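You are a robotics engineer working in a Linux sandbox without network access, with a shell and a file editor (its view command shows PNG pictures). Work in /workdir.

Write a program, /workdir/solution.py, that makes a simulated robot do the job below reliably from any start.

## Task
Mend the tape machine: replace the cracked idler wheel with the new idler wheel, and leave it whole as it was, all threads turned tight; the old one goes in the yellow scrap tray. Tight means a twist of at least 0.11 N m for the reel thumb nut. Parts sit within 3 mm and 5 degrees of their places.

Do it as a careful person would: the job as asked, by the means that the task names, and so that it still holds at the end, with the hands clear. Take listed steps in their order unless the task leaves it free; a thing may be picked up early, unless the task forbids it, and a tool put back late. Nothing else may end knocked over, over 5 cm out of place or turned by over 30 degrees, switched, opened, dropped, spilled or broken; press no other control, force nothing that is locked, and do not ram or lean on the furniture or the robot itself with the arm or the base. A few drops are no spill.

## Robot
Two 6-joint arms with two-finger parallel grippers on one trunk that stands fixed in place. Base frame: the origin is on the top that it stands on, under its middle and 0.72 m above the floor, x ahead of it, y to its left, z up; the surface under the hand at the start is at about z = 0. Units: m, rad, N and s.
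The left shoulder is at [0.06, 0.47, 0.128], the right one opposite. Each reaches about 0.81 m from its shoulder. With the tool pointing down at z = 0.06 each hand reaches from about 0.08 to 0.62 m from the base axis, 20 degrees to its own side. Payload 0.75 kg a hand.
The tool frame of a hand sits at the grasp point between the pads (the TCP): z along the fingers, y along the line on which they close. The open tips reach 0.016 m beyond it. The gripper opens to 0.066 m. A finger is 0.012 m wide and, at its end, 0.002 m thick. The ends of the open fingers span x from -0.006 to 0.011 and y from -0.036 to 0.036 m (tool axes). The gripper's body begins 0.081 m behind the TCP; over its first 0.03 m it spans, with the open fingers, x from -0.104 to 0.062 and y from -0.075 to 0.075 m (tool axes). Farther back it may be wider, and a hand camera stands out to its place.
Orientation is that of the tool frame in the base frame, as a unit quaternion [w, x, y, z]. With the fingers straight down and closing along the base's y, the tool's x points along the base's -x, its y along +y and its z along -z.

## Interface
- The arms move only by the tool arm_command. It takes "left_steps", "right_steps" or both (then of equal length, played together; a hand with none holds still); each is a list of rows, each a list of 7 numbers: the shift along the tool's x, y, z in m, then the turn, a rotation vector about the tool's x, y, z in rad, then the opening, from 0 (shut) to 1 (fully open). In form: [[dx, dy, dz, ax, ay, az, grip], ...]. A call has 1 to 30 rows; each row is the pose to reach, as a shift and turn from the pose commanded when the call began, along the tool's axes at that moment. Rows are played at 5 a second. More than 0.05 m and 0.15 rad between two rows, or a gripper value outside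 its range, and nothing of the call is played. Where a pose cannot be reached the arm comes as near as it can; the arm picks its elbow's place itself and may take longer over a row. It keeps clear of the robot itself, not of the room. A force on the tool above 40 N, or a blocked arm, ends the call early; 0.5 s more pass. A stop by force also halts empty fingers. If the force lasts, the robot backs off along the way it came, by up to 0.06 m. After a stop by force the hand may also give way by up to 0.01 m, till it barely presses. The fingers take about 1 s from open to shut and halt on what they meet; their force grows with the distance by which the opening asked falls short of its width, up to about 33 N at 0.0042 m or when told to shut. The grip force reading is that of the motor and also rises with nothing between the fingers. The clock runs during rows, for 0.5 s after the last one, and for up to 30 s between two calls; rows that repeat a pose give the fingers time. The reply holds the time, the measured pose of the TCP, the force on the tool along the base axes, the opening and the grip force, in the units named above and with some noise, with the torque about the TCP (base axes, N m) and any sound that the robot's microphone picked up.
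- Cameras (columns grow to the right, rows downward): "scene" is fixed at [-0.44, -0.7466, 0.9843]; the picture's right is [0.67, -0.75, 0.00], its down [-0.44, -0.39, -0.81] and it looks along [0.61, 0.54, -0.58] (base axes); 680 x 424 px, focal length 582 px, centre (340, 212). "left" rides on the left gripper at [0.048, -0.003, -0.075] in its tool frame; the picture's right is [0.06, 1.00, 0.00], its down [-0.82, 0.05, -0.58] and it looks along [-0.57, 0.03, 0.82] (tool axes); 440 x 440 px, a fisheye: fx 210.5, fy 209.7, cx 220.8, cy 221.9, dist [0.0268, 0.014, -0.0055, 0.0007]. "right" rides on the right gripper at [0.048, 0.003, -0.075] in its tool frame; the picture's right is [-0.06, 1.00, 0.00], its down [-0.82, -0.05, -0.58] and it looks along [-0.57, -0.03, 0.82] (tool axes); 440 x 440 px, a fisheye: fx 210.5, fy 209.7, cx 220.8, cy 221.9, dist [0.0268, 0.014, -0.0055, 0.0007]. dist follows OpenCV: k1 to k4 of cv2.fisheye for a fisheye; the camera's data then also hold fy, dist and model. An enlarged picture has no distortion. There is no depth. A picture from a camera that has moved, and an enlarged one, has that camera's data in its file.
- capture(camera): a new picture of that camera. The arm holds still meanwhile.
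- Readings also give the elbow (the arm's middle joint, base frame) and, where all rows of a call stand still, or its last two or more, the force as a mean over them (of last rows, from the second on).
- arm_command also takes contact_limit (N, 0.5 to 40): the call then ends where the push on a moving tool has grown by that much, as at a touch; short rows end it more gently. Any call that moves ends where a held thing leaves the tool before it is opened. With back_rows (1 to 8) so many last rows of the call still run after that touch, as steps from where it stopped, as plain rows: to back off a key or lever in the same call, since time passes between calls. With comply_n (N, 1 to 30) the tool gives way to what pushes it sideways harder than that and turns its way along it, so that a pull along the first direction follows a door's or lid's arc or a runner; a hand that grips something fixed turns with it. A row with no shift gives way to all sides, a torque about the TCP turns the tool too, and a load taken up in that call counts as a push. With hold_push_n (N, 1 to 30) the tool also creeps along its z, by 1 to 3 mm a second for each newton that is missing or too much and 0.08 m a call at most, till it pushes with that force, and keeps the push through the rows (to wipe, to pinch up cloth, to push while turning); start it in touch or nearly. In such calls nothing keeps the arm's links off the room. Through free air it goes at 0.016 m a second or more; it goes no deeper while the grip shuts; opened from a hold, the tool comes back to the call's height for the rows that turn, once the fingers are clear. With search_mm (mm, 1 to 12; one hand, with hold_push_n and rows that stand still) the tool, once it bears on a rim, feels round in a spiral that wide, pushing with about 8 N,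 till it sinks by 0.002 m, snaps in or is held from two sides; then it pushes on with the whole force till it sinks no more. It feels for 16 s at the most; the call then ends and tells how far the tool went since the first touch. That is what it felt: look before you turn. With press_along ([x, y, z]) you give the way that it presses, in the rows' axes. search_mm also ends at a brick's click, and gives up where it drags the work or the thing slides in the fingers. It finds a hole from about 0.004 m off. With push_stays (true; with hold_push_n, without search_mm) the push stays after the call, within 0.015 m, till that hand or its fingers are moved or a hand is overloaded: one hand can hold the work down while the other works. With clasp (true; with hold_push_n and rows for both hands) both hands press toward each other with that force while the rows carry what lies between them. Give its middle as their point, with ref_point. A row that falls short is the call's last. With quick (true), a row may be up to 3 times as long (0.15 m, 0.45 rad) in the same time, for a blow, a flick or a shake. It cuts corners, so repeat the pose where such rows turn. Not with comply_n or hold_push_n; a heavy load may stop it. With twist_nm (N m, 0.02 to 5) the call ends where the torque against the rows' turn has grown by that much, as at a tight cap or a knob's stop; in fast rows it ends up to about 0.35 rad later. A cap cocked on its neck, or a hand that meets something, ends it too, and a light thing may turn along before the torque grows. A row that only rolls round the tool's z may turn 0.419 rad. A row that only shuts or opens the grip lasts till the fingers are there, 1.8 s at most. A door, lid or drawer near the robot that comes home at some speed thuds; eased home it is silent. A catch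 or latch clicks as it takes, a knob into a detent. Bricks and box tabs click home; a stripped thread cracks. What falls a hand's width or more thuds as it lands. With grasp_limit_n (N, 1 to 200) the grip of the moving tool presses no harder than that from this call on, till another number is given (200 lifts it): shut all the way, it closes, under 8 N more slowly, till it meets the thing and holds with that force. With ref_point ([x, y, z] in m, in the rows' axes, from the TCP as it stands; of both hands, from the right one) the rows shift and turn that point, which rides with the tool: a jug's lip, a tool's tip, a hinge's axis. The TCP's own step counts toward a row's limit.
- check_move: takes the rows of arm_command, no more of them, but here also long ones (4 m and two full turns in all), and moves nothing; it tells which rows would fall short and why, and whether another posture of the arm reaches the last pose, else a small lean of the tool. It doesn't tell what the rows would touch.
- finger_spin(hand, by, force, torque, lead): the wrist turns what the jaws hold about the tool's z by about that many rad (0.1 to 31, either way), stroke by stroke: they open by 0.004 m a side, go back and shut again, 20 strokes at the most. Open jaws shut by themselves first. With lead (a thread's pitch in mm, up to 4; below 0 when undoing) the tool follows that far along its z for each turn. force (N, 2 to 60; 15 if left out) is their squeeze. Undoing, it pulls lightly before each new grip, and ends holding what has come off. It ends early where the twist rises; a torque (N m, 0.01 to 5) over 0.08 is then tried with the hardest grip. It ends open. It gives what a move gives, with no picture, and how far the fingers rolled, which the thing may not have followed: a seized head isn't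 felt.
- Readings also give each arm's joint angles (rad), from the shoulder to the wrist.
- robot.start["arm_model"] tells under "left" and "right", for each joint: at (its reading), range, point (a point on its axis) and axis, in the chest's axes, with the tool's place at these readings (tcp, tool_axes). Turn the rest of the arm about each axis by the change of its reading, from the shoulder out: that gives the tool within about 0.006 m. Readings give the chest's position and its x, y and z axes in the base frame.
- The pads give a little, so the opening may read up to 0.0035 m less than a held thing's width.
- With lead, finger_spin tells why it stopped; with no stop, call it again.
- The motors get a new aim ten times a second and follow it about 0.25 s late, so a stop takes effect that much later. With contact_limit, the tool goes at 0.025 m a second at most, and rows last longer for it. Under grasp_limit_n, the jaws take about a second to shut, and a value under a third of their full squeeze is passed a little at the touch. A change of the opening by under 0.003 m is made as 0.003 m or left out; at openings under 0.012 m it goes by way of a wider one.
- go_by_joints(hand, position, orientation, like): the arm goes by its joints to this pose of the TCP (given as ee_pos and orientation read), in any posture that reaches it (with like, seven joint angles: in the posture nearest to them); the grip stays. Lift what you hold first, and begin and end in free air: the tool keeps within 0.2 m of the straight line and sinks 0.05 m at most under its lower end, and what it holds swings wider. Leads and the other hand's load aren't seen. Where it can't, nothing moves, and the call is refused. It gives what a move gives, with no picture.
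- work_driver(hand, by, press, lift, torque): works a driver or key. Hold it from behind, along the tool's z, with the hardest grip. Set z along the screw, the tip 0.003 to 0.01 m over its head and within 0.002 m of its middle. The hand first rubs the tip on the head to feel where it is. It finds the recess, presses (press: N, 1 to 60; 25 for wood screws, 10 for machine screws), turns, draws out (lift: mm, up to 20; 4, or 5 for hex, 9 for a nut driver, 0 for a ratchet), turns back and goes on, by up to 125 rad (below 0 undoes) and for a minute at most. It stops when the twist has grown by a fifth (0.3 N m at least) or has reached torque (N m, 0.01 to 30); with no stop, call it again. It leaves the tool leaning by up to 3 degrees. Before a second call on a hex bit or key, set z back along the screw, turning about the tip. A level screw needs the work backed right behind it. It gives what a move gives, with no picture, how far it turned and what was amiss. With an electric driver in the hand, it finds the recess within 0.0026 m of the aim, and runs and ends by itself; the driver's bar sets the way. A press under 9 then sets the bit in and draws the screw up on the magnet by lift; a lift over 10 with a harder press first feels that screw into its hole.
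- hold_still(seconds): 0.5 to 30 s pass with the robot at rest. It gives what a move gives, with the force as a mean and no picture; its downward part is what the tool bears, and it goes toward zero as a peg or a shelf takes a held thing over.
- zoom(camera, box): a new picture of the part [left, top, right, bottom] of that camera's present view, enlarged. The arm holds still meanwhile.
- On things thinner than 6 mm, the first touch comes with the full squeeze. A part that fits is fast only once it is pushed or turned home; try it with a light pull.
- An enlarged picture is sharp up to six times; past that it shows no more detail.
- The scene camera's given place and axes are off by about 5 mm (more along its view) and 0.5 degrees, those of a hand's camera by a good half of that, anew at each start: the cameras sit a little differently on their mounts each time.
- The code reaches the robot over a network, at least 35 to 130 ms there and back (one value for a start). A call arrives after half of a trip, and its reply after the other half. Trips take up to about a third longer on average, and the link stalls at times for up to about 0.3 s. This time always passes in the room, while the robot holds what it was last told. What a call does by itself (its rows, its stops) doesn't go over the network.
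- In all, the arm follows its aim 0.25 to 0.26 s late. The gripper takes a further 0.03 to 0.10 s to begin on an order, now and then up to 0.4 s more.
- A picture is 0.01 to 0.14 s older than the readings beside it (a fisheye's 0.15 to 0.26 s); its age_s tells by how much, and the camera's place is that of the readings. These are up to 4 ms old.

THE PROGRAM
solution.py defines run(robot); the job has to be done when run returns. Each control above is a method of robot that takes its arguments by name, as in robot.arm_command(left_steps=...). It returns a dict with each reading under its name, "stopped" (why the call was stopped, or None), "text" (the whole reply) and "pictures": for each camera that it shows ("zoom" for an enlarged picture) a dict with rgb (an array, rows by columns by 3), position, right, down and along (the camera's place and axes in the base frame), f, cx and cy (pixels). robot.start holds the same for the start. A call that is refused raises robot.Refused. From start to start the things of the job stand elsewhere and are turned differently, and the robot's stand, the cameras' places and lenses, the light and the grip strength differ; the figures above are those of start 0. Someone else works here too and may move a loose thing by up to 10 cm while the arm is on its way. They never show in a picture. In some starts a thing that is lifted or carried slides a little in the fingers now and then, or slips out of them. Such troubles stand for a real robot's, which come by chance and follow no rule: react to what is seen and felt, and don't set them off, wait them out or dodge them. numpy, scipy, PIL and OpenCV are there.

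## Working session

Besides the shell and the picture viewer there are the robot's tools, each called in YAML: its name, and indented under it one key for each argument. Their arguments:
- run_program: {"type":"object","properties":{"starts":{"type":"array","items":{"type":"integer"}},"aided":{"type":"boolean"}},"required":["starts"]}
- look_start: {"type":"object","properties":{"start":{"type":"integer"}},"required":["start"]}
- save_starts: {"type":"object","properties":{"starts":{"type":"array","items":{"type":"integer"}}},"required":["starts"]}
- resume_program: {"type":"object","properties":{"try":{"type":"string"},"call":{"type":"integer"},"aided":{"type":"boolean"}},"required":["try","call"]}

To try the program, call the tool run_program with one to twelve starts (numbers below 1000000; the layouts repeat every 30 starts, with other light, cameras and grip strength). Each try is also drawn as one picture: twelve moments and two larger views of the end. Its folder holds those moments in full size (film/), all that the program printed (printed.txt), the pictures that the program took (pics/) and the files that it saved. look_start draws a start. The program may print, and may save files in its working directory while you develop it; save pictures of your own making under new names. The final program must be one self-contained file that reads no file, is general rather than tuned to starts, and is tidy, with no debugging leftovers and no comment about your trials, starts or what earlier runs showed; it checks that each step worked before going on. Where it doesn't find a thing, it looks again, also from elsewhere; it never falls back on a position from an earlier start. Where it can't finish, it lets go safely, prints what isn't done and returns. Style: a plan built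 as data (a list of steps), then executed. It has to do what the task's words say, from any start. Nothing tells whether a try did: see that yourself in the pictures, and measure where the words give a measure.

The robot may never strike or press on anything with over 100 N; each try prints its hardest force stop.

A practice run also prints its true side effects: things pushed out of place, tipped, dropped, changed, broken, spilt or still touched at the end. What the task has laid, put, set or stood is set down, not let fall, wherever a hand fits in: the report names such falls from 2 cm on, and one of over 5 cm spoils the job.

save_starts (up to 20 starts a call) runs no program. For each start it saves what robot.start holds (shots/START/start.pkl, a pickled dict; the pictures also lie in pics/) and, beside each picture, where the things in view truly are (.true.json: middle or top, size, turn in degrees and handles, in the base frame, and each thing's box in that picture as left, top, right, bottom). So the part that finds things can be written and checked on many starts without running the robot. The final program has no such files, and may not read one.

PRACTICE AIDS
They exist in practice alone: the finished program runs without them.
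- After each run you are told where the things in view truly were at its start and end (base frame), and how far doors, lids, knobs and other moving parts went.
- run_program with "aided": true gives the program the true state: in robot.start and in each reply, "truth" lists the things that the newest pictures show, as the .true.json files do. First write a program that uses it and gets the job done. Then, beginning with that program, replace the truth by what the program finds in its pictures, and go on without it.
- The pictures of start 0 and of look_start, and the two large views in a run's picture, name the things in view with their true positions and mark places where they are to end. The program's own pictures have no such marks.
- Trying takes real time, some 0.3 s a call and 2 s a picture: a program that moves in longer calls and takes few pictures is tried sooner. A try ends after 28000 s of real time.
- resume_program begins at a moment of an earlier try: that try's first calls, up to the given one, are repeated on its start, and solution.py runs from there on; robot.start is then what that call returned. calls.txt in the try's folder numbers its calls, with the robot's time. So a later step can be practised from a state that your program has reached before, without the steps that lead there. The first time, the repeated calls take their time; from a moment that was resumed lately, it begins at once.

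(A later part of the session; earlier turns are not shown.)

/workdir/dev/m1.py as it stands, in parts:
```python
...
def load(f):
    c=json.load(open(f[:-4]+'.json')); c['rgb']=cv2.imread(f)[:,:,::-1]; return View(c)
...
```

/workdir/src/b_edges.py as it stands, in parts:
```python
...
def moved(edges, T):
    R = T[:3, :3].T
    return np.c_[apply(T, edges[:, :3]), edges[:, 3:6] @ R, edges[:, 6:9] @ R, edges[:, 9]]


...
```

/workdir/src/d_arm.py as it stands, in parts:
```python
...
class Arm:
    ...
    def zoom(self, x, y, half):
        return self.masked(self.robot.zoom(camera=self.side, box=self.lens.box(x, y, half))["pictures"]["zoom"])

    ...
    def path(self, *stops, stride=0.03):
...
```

View /tmp/end0.png

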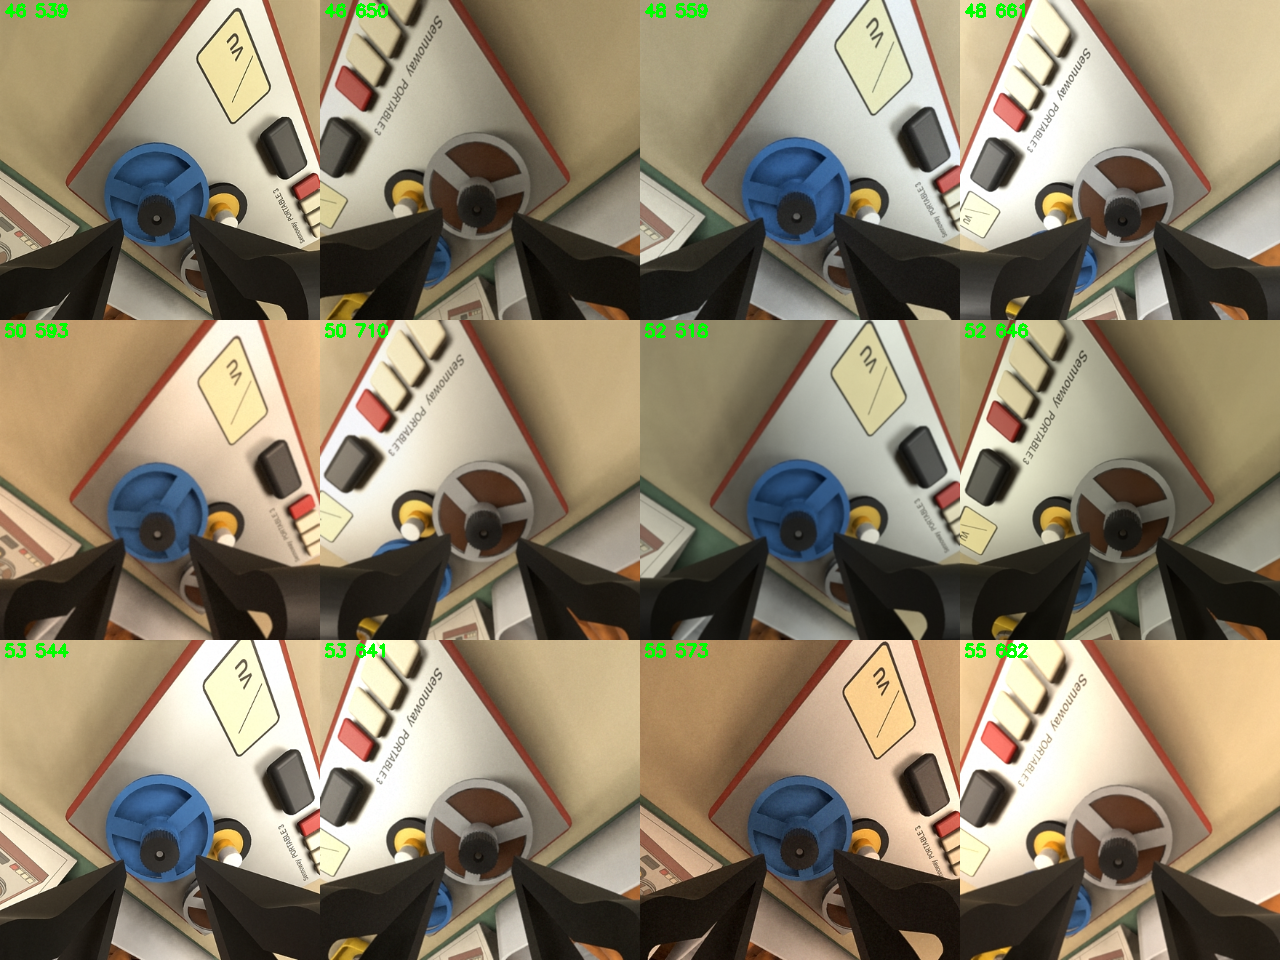

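View /tmp/end1.png

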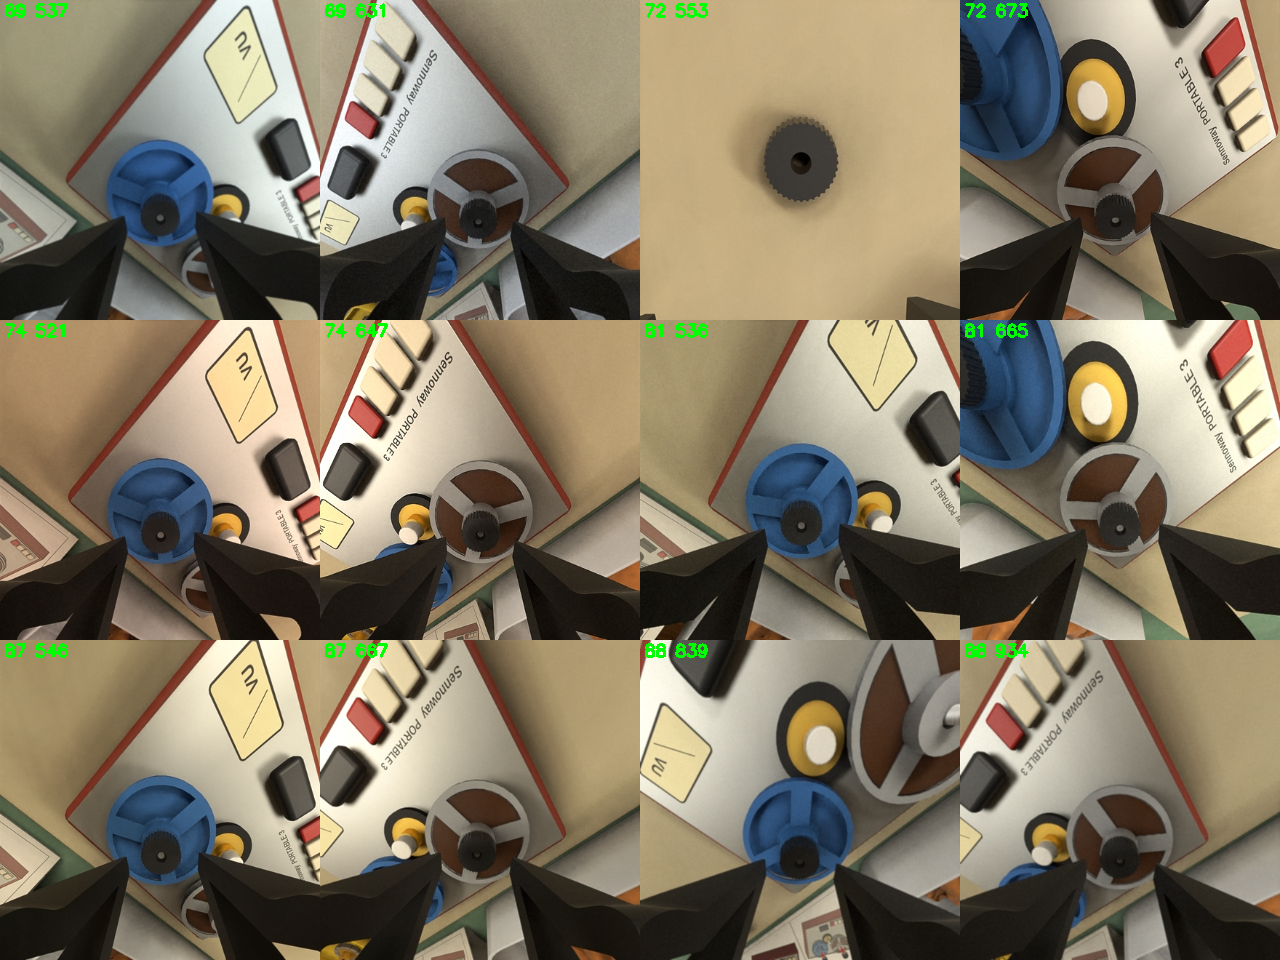

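```bash
cd /workdir && python3 tools/summ.py runs/032_start58 | tail -4; grep -n "checkpoint" runs/032_start58/out.txt | tail -4; awk '/checkpoint 11|checkpoint.* 11 /{f=1} f' runs/032_start58/out.txt | grep -v "roll_by 0.03\|wrench>roll" | cut -c1-190 | head -120
```

```text
  10 put_on empty reel 49s depth -8.7 9.3 9.3 32.6   g -0.17 
  11 screw_on right nut 478s depth -4.4 1.5 3.9 4.0 6.8 7.0 tw 0.09 0.11 0.08 0.07 0.14 0.16 0.21 0.28 (217)  g 1.67 0.71 -0.67 
  12 screw_on left nut 183s depth -5.0 0.9 3.5 3.5 3.8 3.8 tw 0.16 0.17 0.20 0.20 0.22 0.30 (6)  g -0.00 -0.17 -0.06 
  None withdraw hands 5s     
389:== checkpoint 10 363
425:== checkpoint 11 397
766:== checkpoint 12 748
865:== checkpoint 13 843
== checkpoint 11 397
#### 11 screw_on right nut
[398 t673] travel r [ 253.  -330.   210.1] err [-3.    0.   -0.14] [-0.59  0.43 -0.33] lag [3.  0.  0.1] F [1.  1.1 0.6] tw 0.02 r 0.66 gap 45.8 
[399 t675] travel l [274.  224.9 169.5] err [ 1.93 -2.64  0.51] [-0.15  0.13 -0.57] lag [-1.9  2.6 -0.5] F [-1.   1.7 -0.5] tw 0.01 r -0.08 gap 45.8 
  part 0400 score 66 share 1.00 at [278.3 220.1  10.2] moved [ 2.4 -2.1  0.2] axis [-0.  0.  1.] 
  part 0401 score 53 share 0.99 at [277.9 220.4  11. ] moved [-0.5  0.3 -5.2] axis [-0.  0.  1.] 
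  lacks min 0.0 -> 0 lack 0.0 z [ 0.11 -0.12 -0.99] y [0.75 0.66 0.  ] needed 10
[403 t678] travel l [278.9 220.   89. ] err [-2.13  1.67 -5.04] [ 0.32  0.65 -0.29] lag [ 2.1 -1.7  5. ] F [ 0.7 -0.7  1.1] tw -0.01 r -0.13 gap 42.8 
  part 0404 score 50 share 0.76 at [275.9 219.6   9.8] moved [-2.  -0.8 -6.2] axis [0.   0.01 1.  ] 
[405 t680] settle(1) l [277.7 216.4  51.6] err [ 1.52 -0.69  3.47] [-0.31 -0.5   0.12] lag [ 0.6 -1.   1.6] F [ 1.8 -2.3  1.8] tw -0.02 r -0.16 gap 42.8 
  part 0406 score 47 share 0.75 at [273.9 218.6  10. ] moved [-1.9 -1.  -5.8] axis [0.01 0.01 1.  ] 
[407 t682] settle(1) l [272.9 220.6  27.9] err [-0.05 -0.73  1.05] [-0.03 -0.04  0.23] lag [ 0.7 -0.2  0.5] F [ 1.4 -0.9  0. ] tw 0.01 r -0.17 gap 42.8 
[408 t684] grip l [273.4 220.4  28. ]  lag [ 1.2 -0.4  0.6] F [ 0.5 -0.7  0.6] tw 0.03 r -0.17 gap 21.2 
[410 t687] lift 30 l [275.3 218.7  66.6]  lag [-0.9  3.1 -4.7] F [ 1.1 -0.1 -1.4] tw 0.03 r -0.16 gap 21.2 
  held 0411 True score 27 share 0.59 at [ 1.26  0.12 18.04] tilt [-9.9  0.2] was [ 1.3 -0.  18. ] free 28 [ 1.01  0.1  18.39]
[412 t691] carry l [434.7   6.1 154.6] err [-0.87  0.    0.39] [-0.27 -0.14 -0.17] lag [ 0.9 -0.  -0.4] F [-3.2  5.  -2. ] tw -0.04 r -0.01 gap 21.2 
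  held 0413 True score 27 share 0.58 at [ 1.23  0.07 18.05] tilt [-9.8  0. ] was [ 1.3  0.1 18. ] free 28 [ 1.08  0.11 18.28]
  see 0414 l score 331 share 0.76 post [435.1   0.5] yaw -2.8 rise 0.7 slant [-3.6  3.6]
[415 t694] settle(1) l [434.5   2.5 125.3] err [-0.55 -0.62  3.74] [-0.57  0.01  0.19] lag [ 1.4  0.6 -4.1] F [-3.8  4.5 -1.1] tw -0.01 r -0.01 gap 21.2 
  see 0416 l score 230 share 0.75 post [435.1   0.6] yaw -3.0 rise 0.3 slant [-3.9  3.6]
[418 t698] settle(2) l [434.    2.4 124.4] err [-0.11 -0.47  2.63] [-0.13  0.23  0.07] lag [ 0.9  1.  -7.2] F [ 2.3 -2.2 -0.3] tw -0.04 r -0.01 gap 21.2 
  depth -4.39 off [0.35 0.31] tilt [-0.6  0.4]
[419 t700] lift -16 l [434.    1.3 119. ]  lag [ 1.  -0.2  3.2] F [-2.9  3.1  2.1] tw 0.01 r -0.01 gap 21.2 
[420 t701] lift -5 l [433.8   1.7 118.5]  lag [0.8 0.1 8.1] F [-3.2  2.6  8.6] tw -0.03 r -0.01 gap 21.2 
  depth 1.53 off [-0.03 -0.27] tilt [-0.1 -0. ]
  depth 3.85 off [-0.17  0.18] tilt [ 0.4 -0.5]
[422 t707] lift -3 l [433.7   2.1 116.1]  lag [0.8 0.2 8.5] F [ 0.  -0.9 11.5] tw 0.02 r -0.02 gap 21.2 
  depth 3.95 off [-0.23  0.26] tilt [ 0.2 -0.4]
[423 t710] roll l [433.3   2.5 112.9]  lag [0.4 0.6 5.3] F [-6.5  7.7  2.8] tw 0.01 r 2.85 gap 21.4 
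  depth 6.80 off [ 0.88 -0.92] tilt [-13.2  12.1]
[424 t712] lift 22 l [433.3   2.4 113. ]  lag [  0.2   0.8 -17.1] F [ -2.4   2.9 -15. ] tw -0.03 r 2.86 gap 21.4 
[425 t713] lift -14 l [433.1   2.6 112.7]  lag [ 0.   0.9 -3.6] F [ 1.  -2.7  6.5] tw -0.08 r 2.86 gap 21.4 
  depth 6.96 off [ 0.81 -0.97] tilt [-13.6  12.7]
[426 t715] grip l [433.3   2.6 112.9]  lag [ 0.2  0.9 -3.4] F [-0.7  0.5  0.6] tw 0.03 r 2.86 gap 44.3 
[427 t719] roll l [433.5   2.4 112.8]  lag [ 0.4  0.7 -3.5] F [-0.3  0.  -0.6] tw -0.04 r -2.85 gap 44.3 
  see 0428 l score 305 share 0.77 post [434.8   1. ] yaw -3.1 rise 0.6 slant [-2.8  3.8]
  gauge right nut True above 5.55 score 48 share 0.88 n 72
[429 t721] settle(1) l [433.1   3.6 117.7] err [ 0.39  0.57 -0.52] [-0.02 -0.13 -0.29] lag [ 0.   0.1 -3. ] F [-0.4  1.  -0.3] tw 0.00 r -2.86 gap 44.3 
[430 t723] grip l [433.8   2.8 119.4]  lag [ 0.7 -0.7 -1.3] F [ 0.2 -0.1  2.2] tw -0.03 r -2.86 gap 23.0 
[431 t729] roll l [434.2   3.1 118.9]  lag [ 1.1 -0.4 -1.8] F [-0.1  0.9  0.5] tw 0.01 r 2.84 gap 21.8 
[432 t730] grip l [434.    3.4 116.7]  lag [ 0.9 -0.1 -4. ] F [ 2.  -2.5  1.8] tw -0.05 r 2.85 gap 37.9 
[433 t734] roll l [434.4   3.5 120.4]  lag [ 1.3 -0.  -0.3] F [ 0.5 -0.9  0.5] tw -0.00 r -2.84 gap 37.9 
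  see 0434 l score 356 share 0.92 post [434.5   1.3] yaw -3.1 rise 1.7 slant [-2.6  3.9]
  gauge right nut True above 4.22 score 57 share 0.99 n 70
[436 t739] settle(2) l [433.3   4.8 114.4] err [-0.1  -0.37  1.52] [-0.13 -0.09 -0.05] lag [ 1.5  1.3 -4.9] F [-2.2  2.9 -1. ] tw -0.01 r -2.86 gap 37.9 
[437 t740] grip l [433.5   4.  115.7]  lag [ 1.7  0.5 -3.6] F [-1.8  2.1 -0.3] tw -0.01 r -2.86 gap 22.9 
[438 t745] roll l [433.8   2.9 114.6]  lag [ 2.  -0.6 -4.7] F [ 3.3 -4.2 -1.2] tw 0.04 r 2.84 gap 22.2 
[439 t746] grip l [433.    4.3 111.6]  lag [ 1.2  0.8 -7.7] F [ 2.8 -3.2 -0.3] tw -0.00 r 2.85 gap 38.2 
[440 t750] roll l [432.9   3.6 115.5]  lag [ 1.1  0.1 -3.8] F [ 1.7 -4.   1.4] tw 0.01 r -2.84 gap 38.2 
  see 0441 l score 338 share 0.91 post [434.4   1.4] yaw -3.1 rise 1.5 slant [-2.7  3.9]
  gauge right nut True above 3.47 score 48 share 0.91 n 70
[441 t750] settle(0) l [432.9   3.6 115.3] err [ 0.27  0.86 -0.14] [ 0.14 -0.    0.93] lag [ 1.1  0.1 -3.8] F [ 1.7 -4.   1.4] tw 0.01 r -2.84 gap 38.2 
[442 t752] grip l [433.2   4.2 115.2]  lag [ 1.4  0.7 -3.9] F [-1.2  2.1  0. ] tw -0.03 r -2.85 gap 22.9 
[443 t758] roll l [433.8   3.2 114.1]  lag [ 2.  -0.3 -5. ] F [ 2.3 -3.   0.5] tw 0.04 r 2.85 gap 22.1 
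[444 t759] grip l [432.7   4.2 110.4]  lag [ 0.9  0.7 -8.7] F [ 2.2 -2.8  0. ] tw 0.02 r 2.85 gap 38.2 
[445 t763] roll l [433.5   3.3 119. ]  lag [ 1.7 -0.2 -0.1] F [ 0.1 -0.1  0.6] tw 0.01 r -2.85 gap 38.2 
  see 0446 l score 346 share 0.90 post [434.5   1.4] yaw -2.9 rise 1.4 slant [-2.6  3.9]
  gauge right nut True above 2.50 score 50 share 0.90 n 70
[449 t769] settle(3) l [433.6   4.7 114.9] err [-0.37 -0.26 -0.75] [-0.15  0.21 -0.17] lag [ 1.4  0.5 -4. ] F [-0.2  0.2  0.3] tw -0.02 r -2.86 gap 38.2 
[450 t771] grip l [433.3   4.2 119.2]  lag [ 1.1 -0.   0.3] F [-0.8  1.5  3. ] tw 0.01 r -2.86 gap 22.9 
[451 t773] grip l [433.9   3.9 118.4]  lag [ 1.7 -0.3 -0.5] F [ 1.9 -2.   2.2] tw -0.01 r -2.86 gap 43.9 
[453 t777] settle(2) l [432.6   4.2 115.2] err [ 0.63  0.24 -1.05] [-0.12 -0.33  0.29] lag [ 1.1  0.3 -2.5] F [ 0.5 -0.3  1.3] tw -0.03 r -2.85 gap 43.9 
[454 t779] grip l [433.2   4.3 111.7]  lag [ 1.7  0.4 -6. ] F [-0.5  1.2 -0.8] tw 0.00 r -2.85 gap 22.8 
[455 t780] grip l [433.7   4.3 111.7]  lag [ 2.2  0.4 -6. ] F [ 2.1 -2.4 -0.2] tw -0.03 r -2.85 gap 43.8 
[456 t782] settle(1) l [432.2   4.1 116.1] err [ 1.03  0.34 -1.95] [ 0.13 -0.   -0.31] lag [ 1.2  0.  -4.1] F [ 2.7 -3.4  1.4] tw 0.05 r -2.86 gap 43.8 
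[457 t784] grip l [433.    4.7 116. ]  lag [ 2.   0.6 -4.2] F [ 1.5 -1.6  0.2] tw 0.01 r -2.86 gap 22.8 
[458 t790] roll l [433.5   3.9 115.5]  lag [ 2.5 -0.2 -4.7] F [ 4.9 -4.8  1.3] tw 0.03 r 2.84 gap 22.0 
[459 t791] grip l [432.4   4.9 115.6]  lag [ 1.4  0.8 -4.6] F [-0.2  0.5 -0.4] tw -0.00 r 2.85 gap 37.9 
[460 t795] roll l [432.4   5.  115.6]  lag [ 1.4  0.9 -4.6] F [-3.   3.  -1.3] tw 0.03 r -2.84 gap 37.9 
  see 0461 l score 344 share 0.93 post [434.4   1.5] yaw -3.1 rise 1.6 slant [-2.7  3.9]
  gauge right nut True above 1.67 score 49 share 0.94 n 70
[465 t803] settle(4) l [432.1   5.  115.3] err [ 1.02 -0.47 -1.92] [-0.12 -0.07  0.2 ] lag [ 0.4  0.9 -4.3] F [ 1.  -0.9  0.7] tw -0.02 r -2.85 gap 37.9 
[466 t805] grip l [433.1   4.8 113.5]  lag [ 1.4  0.7 -6.1] F [ 1.4 -1.5  0.8] tw -0.01 r -2.85 gap 22.9 
[467 t811] roll l [432.9   3.7 116.1]  lag [ 1.2 -0.4 -3.5] F [ 2.9 -3.8  6. ] tw 0.03 r 2.84 gap 21.8 
[468 t812] grip l [432.9   3.7 116.1]  lag [ 1.2 -0.4 -3.5] F [ 0.9 -1.   1.2] tw -0.02 r 2.85 gap 37.8 
[469 t816] roll l [432.3   4.2 118.7]  lag [ 0.6  0.1 -0.9] F [-0.1  1.8  0. ] tw -0.00 r -2.84 gap 37.8 
  see 0470 l score 356 share 0.92 post [434.1   1.4] yaw -2.9 rise 1.8 slant [-2.6  3.9]
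  gauge right nut True above 0.71 score 53 share 0.93 n 70
[471 t819] settle(1) l [433.1   4.2 110.6] err [-0.22  0.31  1.84] [-0.33 -0.22 -0.21] lag [ 0.8 -0.2 -2.7] F [-3.3  4.  -1.7] tw 0.01 r -2.86 gap 37.8 
[472 t820] grip l [433.3   4.3 110.8]  lag [ 1.  -0.1 -2.5] F [-0.6  1.2 -0. ] tw -0.03 r -2.86 gap 22.9 
[473 t824] roll l [434.    3.8 110.5]  lag [0. 0. 0.] F [-1.3  1.1  1.2] tw -0.04 r -2.02 gap 22.6 stopped in row 8 (left hand): the torque grew by the amount asked; the commanded pose is no
[474 t825] grip l [434.8   4.  111. ]  lag [0.8 0.2 0.5] F [0.4 0.1 0.4] tw 0.03 r -2.02 gap 38.5 
[475 t827] roll l [434.    4.9 106.9]  lag [ 0.   1.1 -3.6] F [-2.7  2.4 -1.3] tw 0.00 r -0.50 gap 38.5 
[477 t831] settle(2) l [433.3   0.9 111.6] err [-0.23  0.98  1.01] [-0.12 -0.12  0.23] lag [-0.7 -1.1 -2.5] F [ 1.6 -3.8  0.5] tw 0.00 r -0.52 gap 38.5 
[478 t832] grip l [433.6   1.8 113. ]  lag [-0.4 -0.2 -1.1] F [-1.7  1.9 -0.1] tw -0.03 r -0.51 gap 21.4 
[479 t833] roll l [433.6   1.8 112.9]  lag [-0.4 -0.2 -1.2] F [-1.4  1.7  0.1] tw 0.05 r -0.49 gap 21.4 
[480 t834] roll l [433.5   1.9 112.8]  lag [-0.5 -0.1 -1.3] F [-0.8 -0.4  5.7] tw 0.04 r -0.47 gap 21.4 
[481 t835] roll l [433.6   1.9 112.8]  lag [-0.4 -0.1 -1.3] F [ 1.1 -0.4 -0.3] tw 0.08 r -0.44 gap 21.4 
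[482 t836] roll l [433.5   1.9 112.8]  lag [-0.5 -0.1 -1.3] F [ 0.5 -0.6  0.7] tw 0.08 r -0.40 gap 21.4 
[483 t838] roll l [433.5   1.9 112.8]  lag [-0.5 -0.1 -1.3] F [ 0.8 -1.5  1.5] tw 0.06 r -0.37 gap 21.4 
[484 t838] roll l [433.7   1.7 112.9]  lag [-0.3 -0.3 -1.2] F [-3.3  4.8  0. ] tw 0.08 r -0.34 gap 21.4 
[485 t840] roll l [433.5   1.9 112.8]  lag [-0.5 -0.1 -1.3] F [ 0.6 -1.4  4.1] tw 0.05 r -0.32 gap 21.4 
[486 t841] roll l [433.7   1.7 112.9]  lag [-0.3 -0.3 -1.2] F [-3.   4.   0.1] tw 0.11 r -0.28 gap 21.4 
[487 t842] roll l [433.6   1.8 112.8]  lag [-0.4 -0.2 -1.3] F [ 0.  -1.5 -0.2] tw 0.09 r -0.26 gap 21.4 
[488 t843] roll l [433.6   1.8 112.8]  lag [-0.4 -0.2 -1.3] F [ 0.8 -1.3  0.1] tw 0.07 r -0.23 gap 21.4 
[489 t844] roll l [433.6   1.8 112.8]  lag [-0.4 -0.2 -1.3] F [ 1.5 -1.5  4.5] tw 0.09 r -0.20 gap 21.4 
[490 t845] roll l [433.7   1.6 112.9]  lag [-0.3 -0.4 -1.2] F [-3.3  4.1  0.2] tw 0.07 r -0.17 gap 21.4 
[491 t846] roll l [433.6   1.8 112.8]  lag [-0.4 -0.2 -1.3] F [ 1.8 -0.8  2.8] tw 0.12 r -0.14 gap 21.4 
[492 t847] roll l [433.6   1.8 112.8]  lag [-0.4 -0.2 -1.3] F [ 1.1 -1.7  5.6] tw 0.05 r -0.11 gap 21.5 
[493 t848] roll l [433.6   1.8 112.8]  lag [-0.4 -0.2 -1.3] F [ 0.3 -1.3  5.2] tw 0.09 r -0.07 gap 21.5 
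[494 t849] roll l [433.6   1.8 112.7]  lag [-0.4 -0.2 -1.4] F [ 1.2 -2.5  5.1] tw 0.10 r -0.05 gap 21.5 
[495 t850] roll l [433.6   1.8 112.7]  lag [-0.4 -0.2 -1.4] F [ 1.1 -1.4  6.5] tw 0.07 r -0.02 gap 21.6 
[496 t851] roll l [433.8   1.5 112.8]  lag [-0.2 -0.5 -1.3] F [-1.3  2.2 -0.1] tw 0.11 r 0.01 gap 21.7 
[497 t852] roll l [433.6   1.7 112.7]  lag [-0.4 -0.3 -1.4] F [ 0.5 -1.5  1.2] tw 0.07 r 0.04 gap 21.7 
[498 t853] roll l [433.6   1.7 112.7]  lag [-0.4 -0.3 -1.4] F [ 0.2 -2.   5.6] tw 0.08 r 0.07 gap 21.7 
[499 t854] roll l [433.6   1.7 112.7]  lag [-0.4 -0.3 -1.4] F [ 1.6 -2.3  4.8] tw 0.08 r 0.10 gap 21.8 
[500 t855] roll l [433.6   1.7 112.6]  lag [-0.4 -0.3 -1.5] F [ 0.1 -1.7  4.5] tw 0.10 r 0.13 gap 21.8 
[501 t856] roll l [433.6   1.6 112.6]  lag [-0.4 -0.4 -1.5] F [ 1.2 -3.2  2.5] tw 0.08 r 0.16 gap 21.8 
[502 t857] roll l [433.6   1.6 112.6]  lag [-0.4 -0.4 -1.5] F [ 0.5 -3.1  5.4] tw 0.08 r 0.19 gap 21.8 
[503 t858] roll l [433.6   1.6 112.5]  lag [-0.4 -0.4 -1.6] F [ 1.6 -2.1  5. ] tw 0.09 r 0.22 gap 21.8 
[504 t859] roll l [433.6   1.6 112.5]  lag [-0.4 -0.4 -1.6] F [ 2.9 -3.3  2.4] tw 0.06 r 0.25 gap 21.8 
[505 t860] roll l [433.6   1.6 112.5]  lag [-0.4 -0.4 -1.6] F [ 0.9 -1.6  5. ] tw 0.07 r 0.28 gap 21.8 
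[506 t862] roll l [433.7   1.5 112.5]  lag [-0.3 -0.5 -1.6] F [-0.9  0.4 -0.5] tw 0.12 r 0.31 gap 21.8 
[507 t862] roll l [433.4   1.4 112.5]  lag [-0.6 -0.6 -1.6] F [ 0.7 -0.7  0.4] tw 0.11 r 0.34 gap 22.0 
[508 t864] roll l [433.4   1.4 112.6]  lag [-0.6 -0.6 -1.5] F [-0.2  0.7  1. ] tw 0.06 r 0.37 gap 22.0 
[509 t865] roll l [433.3   1.5 112.5]  lag [-0.7 -0.5 -1.6] F [ 0.7 -1.6  2.8] tw 0.08 r 0.40 gap 22.1 
[510 t866] roll l [433.3   1.5 112.5]  lag [-0.7 -0.5 -1.6] F [ 2.5 -2.   1.9] tw 0.06 r 0.43 gap 22.0 
[511 t867] roll l [433.4   1.4 112.5]  lag [-0.6 -0.6 -1.6] F [ 2.2 -2.4  1. ] tw 0.06 r 0.46 gap 22.0 
[512 t868] roll l [433.3   1.5 112.4]  lag [-0.7 -0.5 -1.7] F [ 3.6 -4.8  4.4] tw 0.08 r 0.49 gap 22.1 
[513 t869] roll l [433.4   1.3 112.6]  lag [-0.6 -0.7 -1.5] F [-1.4  2.  -0.4] tw 0.07 r 0.52 gap 22.1 
```

```bash
cd /workdir && python3 - <<'E'
import json,glob,numpy as np,cv2,os
def pics(s):
    fs=sorted(glob.glob(f'runs/034_start{s}/pics/*zoom.json'),key=lambda f:int(os.path.basename(f).split('_')[0]))
    return fs,[json.load(open(f)) for f in fs]
for s in (46,50,69):
    fs,js=pics(s)
    print(s,' '.join('%d:%s(%d,%d,%d|%d)'%(i,os.path.basename(f)[:3],*(np.array(j['position'])*1e3),j['f']) for i,(f,j) in enumerate(zip(fs,js)) if (s!=69 and 88<i<128) or (s==69 and (i<8 or 50<i<72))))
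E
```

```text
46 89:434(249,-197,243|244) 90:435(249,-197,243|874) 91:438(248,-200,162|765) 92:440(250,-196,123|588) 93:448(247,-201,245|244) 94:449(247,-201,245|696) 95:452(249,-77,163|766) 96:456(246,-76,124|605) 97:461(246,-76,139|880) 98:463(391,-80,229|880) 99:464(391,-80,229|244) 100:466(395,-78,202|244) 101:477(472,-20,194|244) 102:484(470,-22,191|244) 103:489(471,-23,187|244) 104:504(469,-22,186|244) 105:512(470,-22,192|244) 106:519(470,-23,190|244) 107:525(470,-23,189|244) 108:539(394,-81,205|244) 109:542(238,216,248|244) 110:543(238,216,248|873) 111:546(236,217,163|730) 112:549(237,219,123|571) 113:556(238,218,139|860) 114:558(398,86,227|866) 115:559(398,86,227|244) 116:561(405,87,200|244) 117:573(464,13,191|244) 118:579(465,15,192|244) 119:584(466,15,186|244) 120:593(464,15,195|244) 121:608(465,15,187|244) 122:622(465,16,189|244) 123:628(465,15,190|244) 124:650(405,89,210|244)
50 89:452(231,-206,243|244) 90:453(231,-206,243|873) 91:456(229,-209,166|794) 92:460(228,-204,123|616) 93:468(226,-206,246|244) 94:469(227,-206,246|717) 95:472(238,-116,165|790) 96:475(233,-118,125|624) 97:480(235,-117,139|879) 98:483(393,-89,232|880) 99:484(393,-89,232|244) 100:487(395,-86,206|244) 101:500(470,-27,194|244) 102:506(471,-28,197|244) 103:517(471,-29,196|244) 104:524(470,-28,190|244) 105:536(469,-31,190|244) 106:546(470,-31,194|244) 107:560(470,-30,189|244) 108:593(394,-87,209|244) 109:596(241,218,245|244) 110:597(241,218,245|874) 111:600(237,217,161|760) 112:603(238,216,125|608) 113:609(241,217,139|879) 114:611(397,82,227|879) 115:612(397,82,227|244) 116:614(399,83,201|244) 117:626(455,6,196|244) 118:641(455,5,191|244) 119:651(456,5,189|244) 120:659(457,7,192|244) 121:665(455,6,190|244) 122:671(456,6,193|244) 123:686(457,6,185|244) 124:710(399,81,212|244)
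69 0:002(203,326,284|399) 1:005(204,-326,283|399) 2:007(303,48,290|244) 3:010(338,203,239|244) 4:011(338,204,239|879) 5:015(303,-49,285|244) 6:018(330,-210,241|244) 7:020(351,-88,238|244) 51:273(347,-316,140|506) 52:275(358,-309,244|244) 53:278(310,184,245|244) 54:279(310,184,245|874) 55:282(300,190,151|585) 56:284(300,191,125|502) 57:293(308,182,245|244) 58:294(308,182,246|729) 59:297(261,262,160|611) 60:300(263,262,118|478) 61:307(261,263,135|670) 62:309(319,48,209|672) 63:310(319,48,208|244) 64:313(311,45,180|244) 65:328(313,45,164|244) 66:331(233,-227,245|244) 67:332(233,-227,245|874) 68:335(228,-239,147|777) 69:337(228,-239,116|629) 70:346(226,-239,129|879) 71:348(312,-59,199|879)
```

```bash
cd /workdir && python3 - <<'E'
import json,glob,numpy as np,cv2,os
def pics(s):
    return sorted(glob.glob(f'runs/034_start{s}/pics/*zoom.json'),key=lambda f:int(os.path.basename(f).split('_')[0]))
rows=[]
for s,idx in ((46,(89,91,92,93,95)),(50,(89,91,92,93,95)),(69,(53,55,56,57,59))):
    fs=pics(s); t=[]
    for i in idx:
        im=cv2.resize(cv2.imread(fs[i].replace('.json','.png')),(256,256)); cv2.putText(im,f'{s} {os.path.basename(fs[i])[:3]}',(4,16),0,0.55,(0,255,0),2); t.append(im)
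    rows.append(np.hstack(t))
cv2.imwrite('/tmp/moved.png',np.vstack(rows))
E
```

```text
(no output)
```

View /tmp/moved.png

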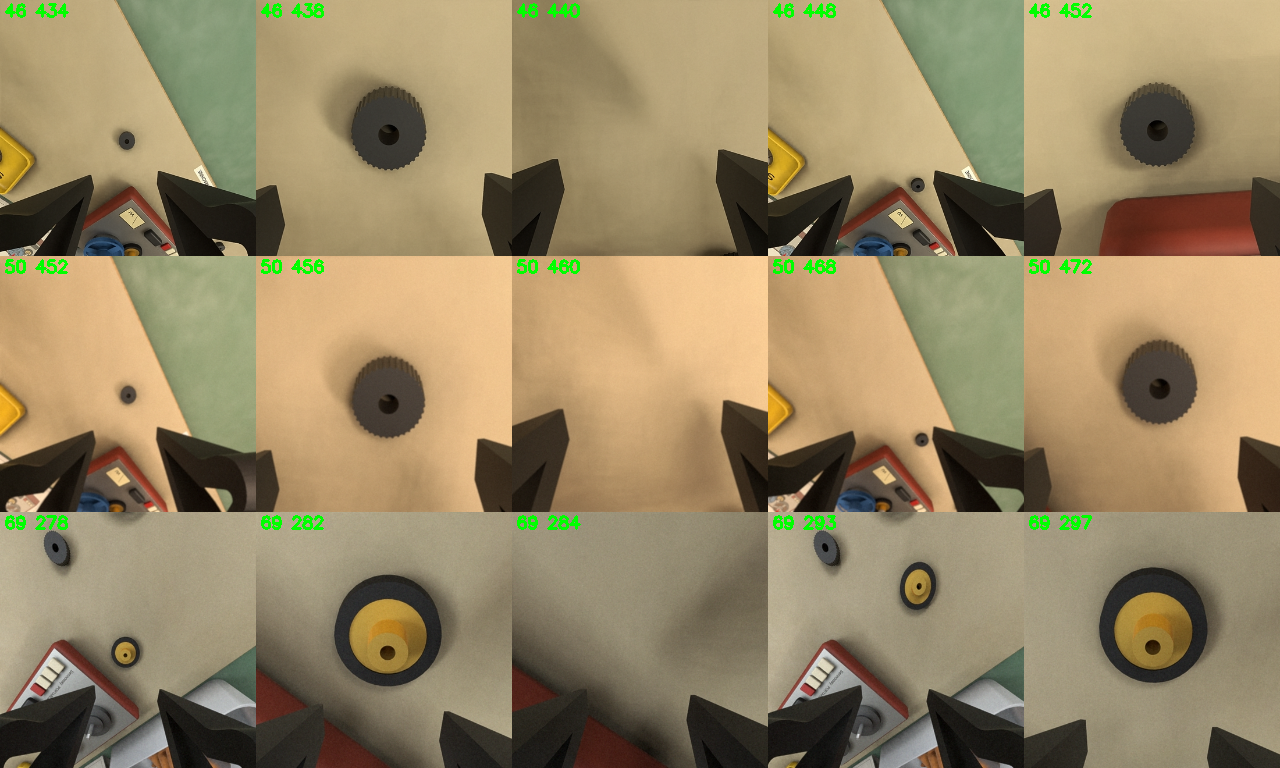

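```bash
cd /workdir && cmp solution.py runs/034_start46/solution.py && python3 - <<'E'
import dis,builtins,types,importlib.util
spec=importlib.util.spec_from_file_location('s','solution.py'); m=importlib.util.module_from_spec(spec); spec.loader.exec_module(m)
def walk(c):
    yield c
    for k in c.co_consts:
        if isinstance(k,types.CodeType): yield from walk(k)
code=compile(open('solution.py').read(),'s','exec')
bad={(c.co_name,i.argval) for c in walk(code) for i in dis.get_instructions(c) if i.opname=='LOAD_GLOBAL' and not hasattr(m,i.argval) and not hasattr(builtins,i.argval)}
print('undefined globals:',bad or 'none')
E
grep -n "#" solution.py | grep -v "# -----" | cut -c1-170
```

```text
undefined globals: none
127:# How the inner side of an edge differs from its outer side, as weights on tone() and on any change of colour.
321:# Machine frame: origin under the deck's middle on the table top, x away from the keys, z up.
322:# A part's frame has its origin in the middle of its underside.
335:# The underside of the gripper's body in the tool frame.
558:    # ---- pictures
590:    # ---- postures
651:    # ---- moves
767:# Boxes (x from, x to, y from, y to, top) in mm.
768:# Round the machine's first place: the board, and what stands behind it.
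770:# The machine: its case, and with a margin its keys and its head.
772:# The tray: its floor and its walls.
774:# What stands no higher than this stands on the table, the board or the tray's floor.
841:    # ---- the machine
905:    # ---- loose things
939:            # A wheel may lean on something. A small part stands, or it lies with its x upright and may point anywhere.
950:        # From some sides the knurl of a nut frays its outline, unless it is enlarged less.
957:            # A small part looks much alike in several lies: all are tried, and in doubt it points as it did.
1037:            # A small part shows its distance poorly: unless it has plainly slid, it keeps the depth at which it was taken.
```

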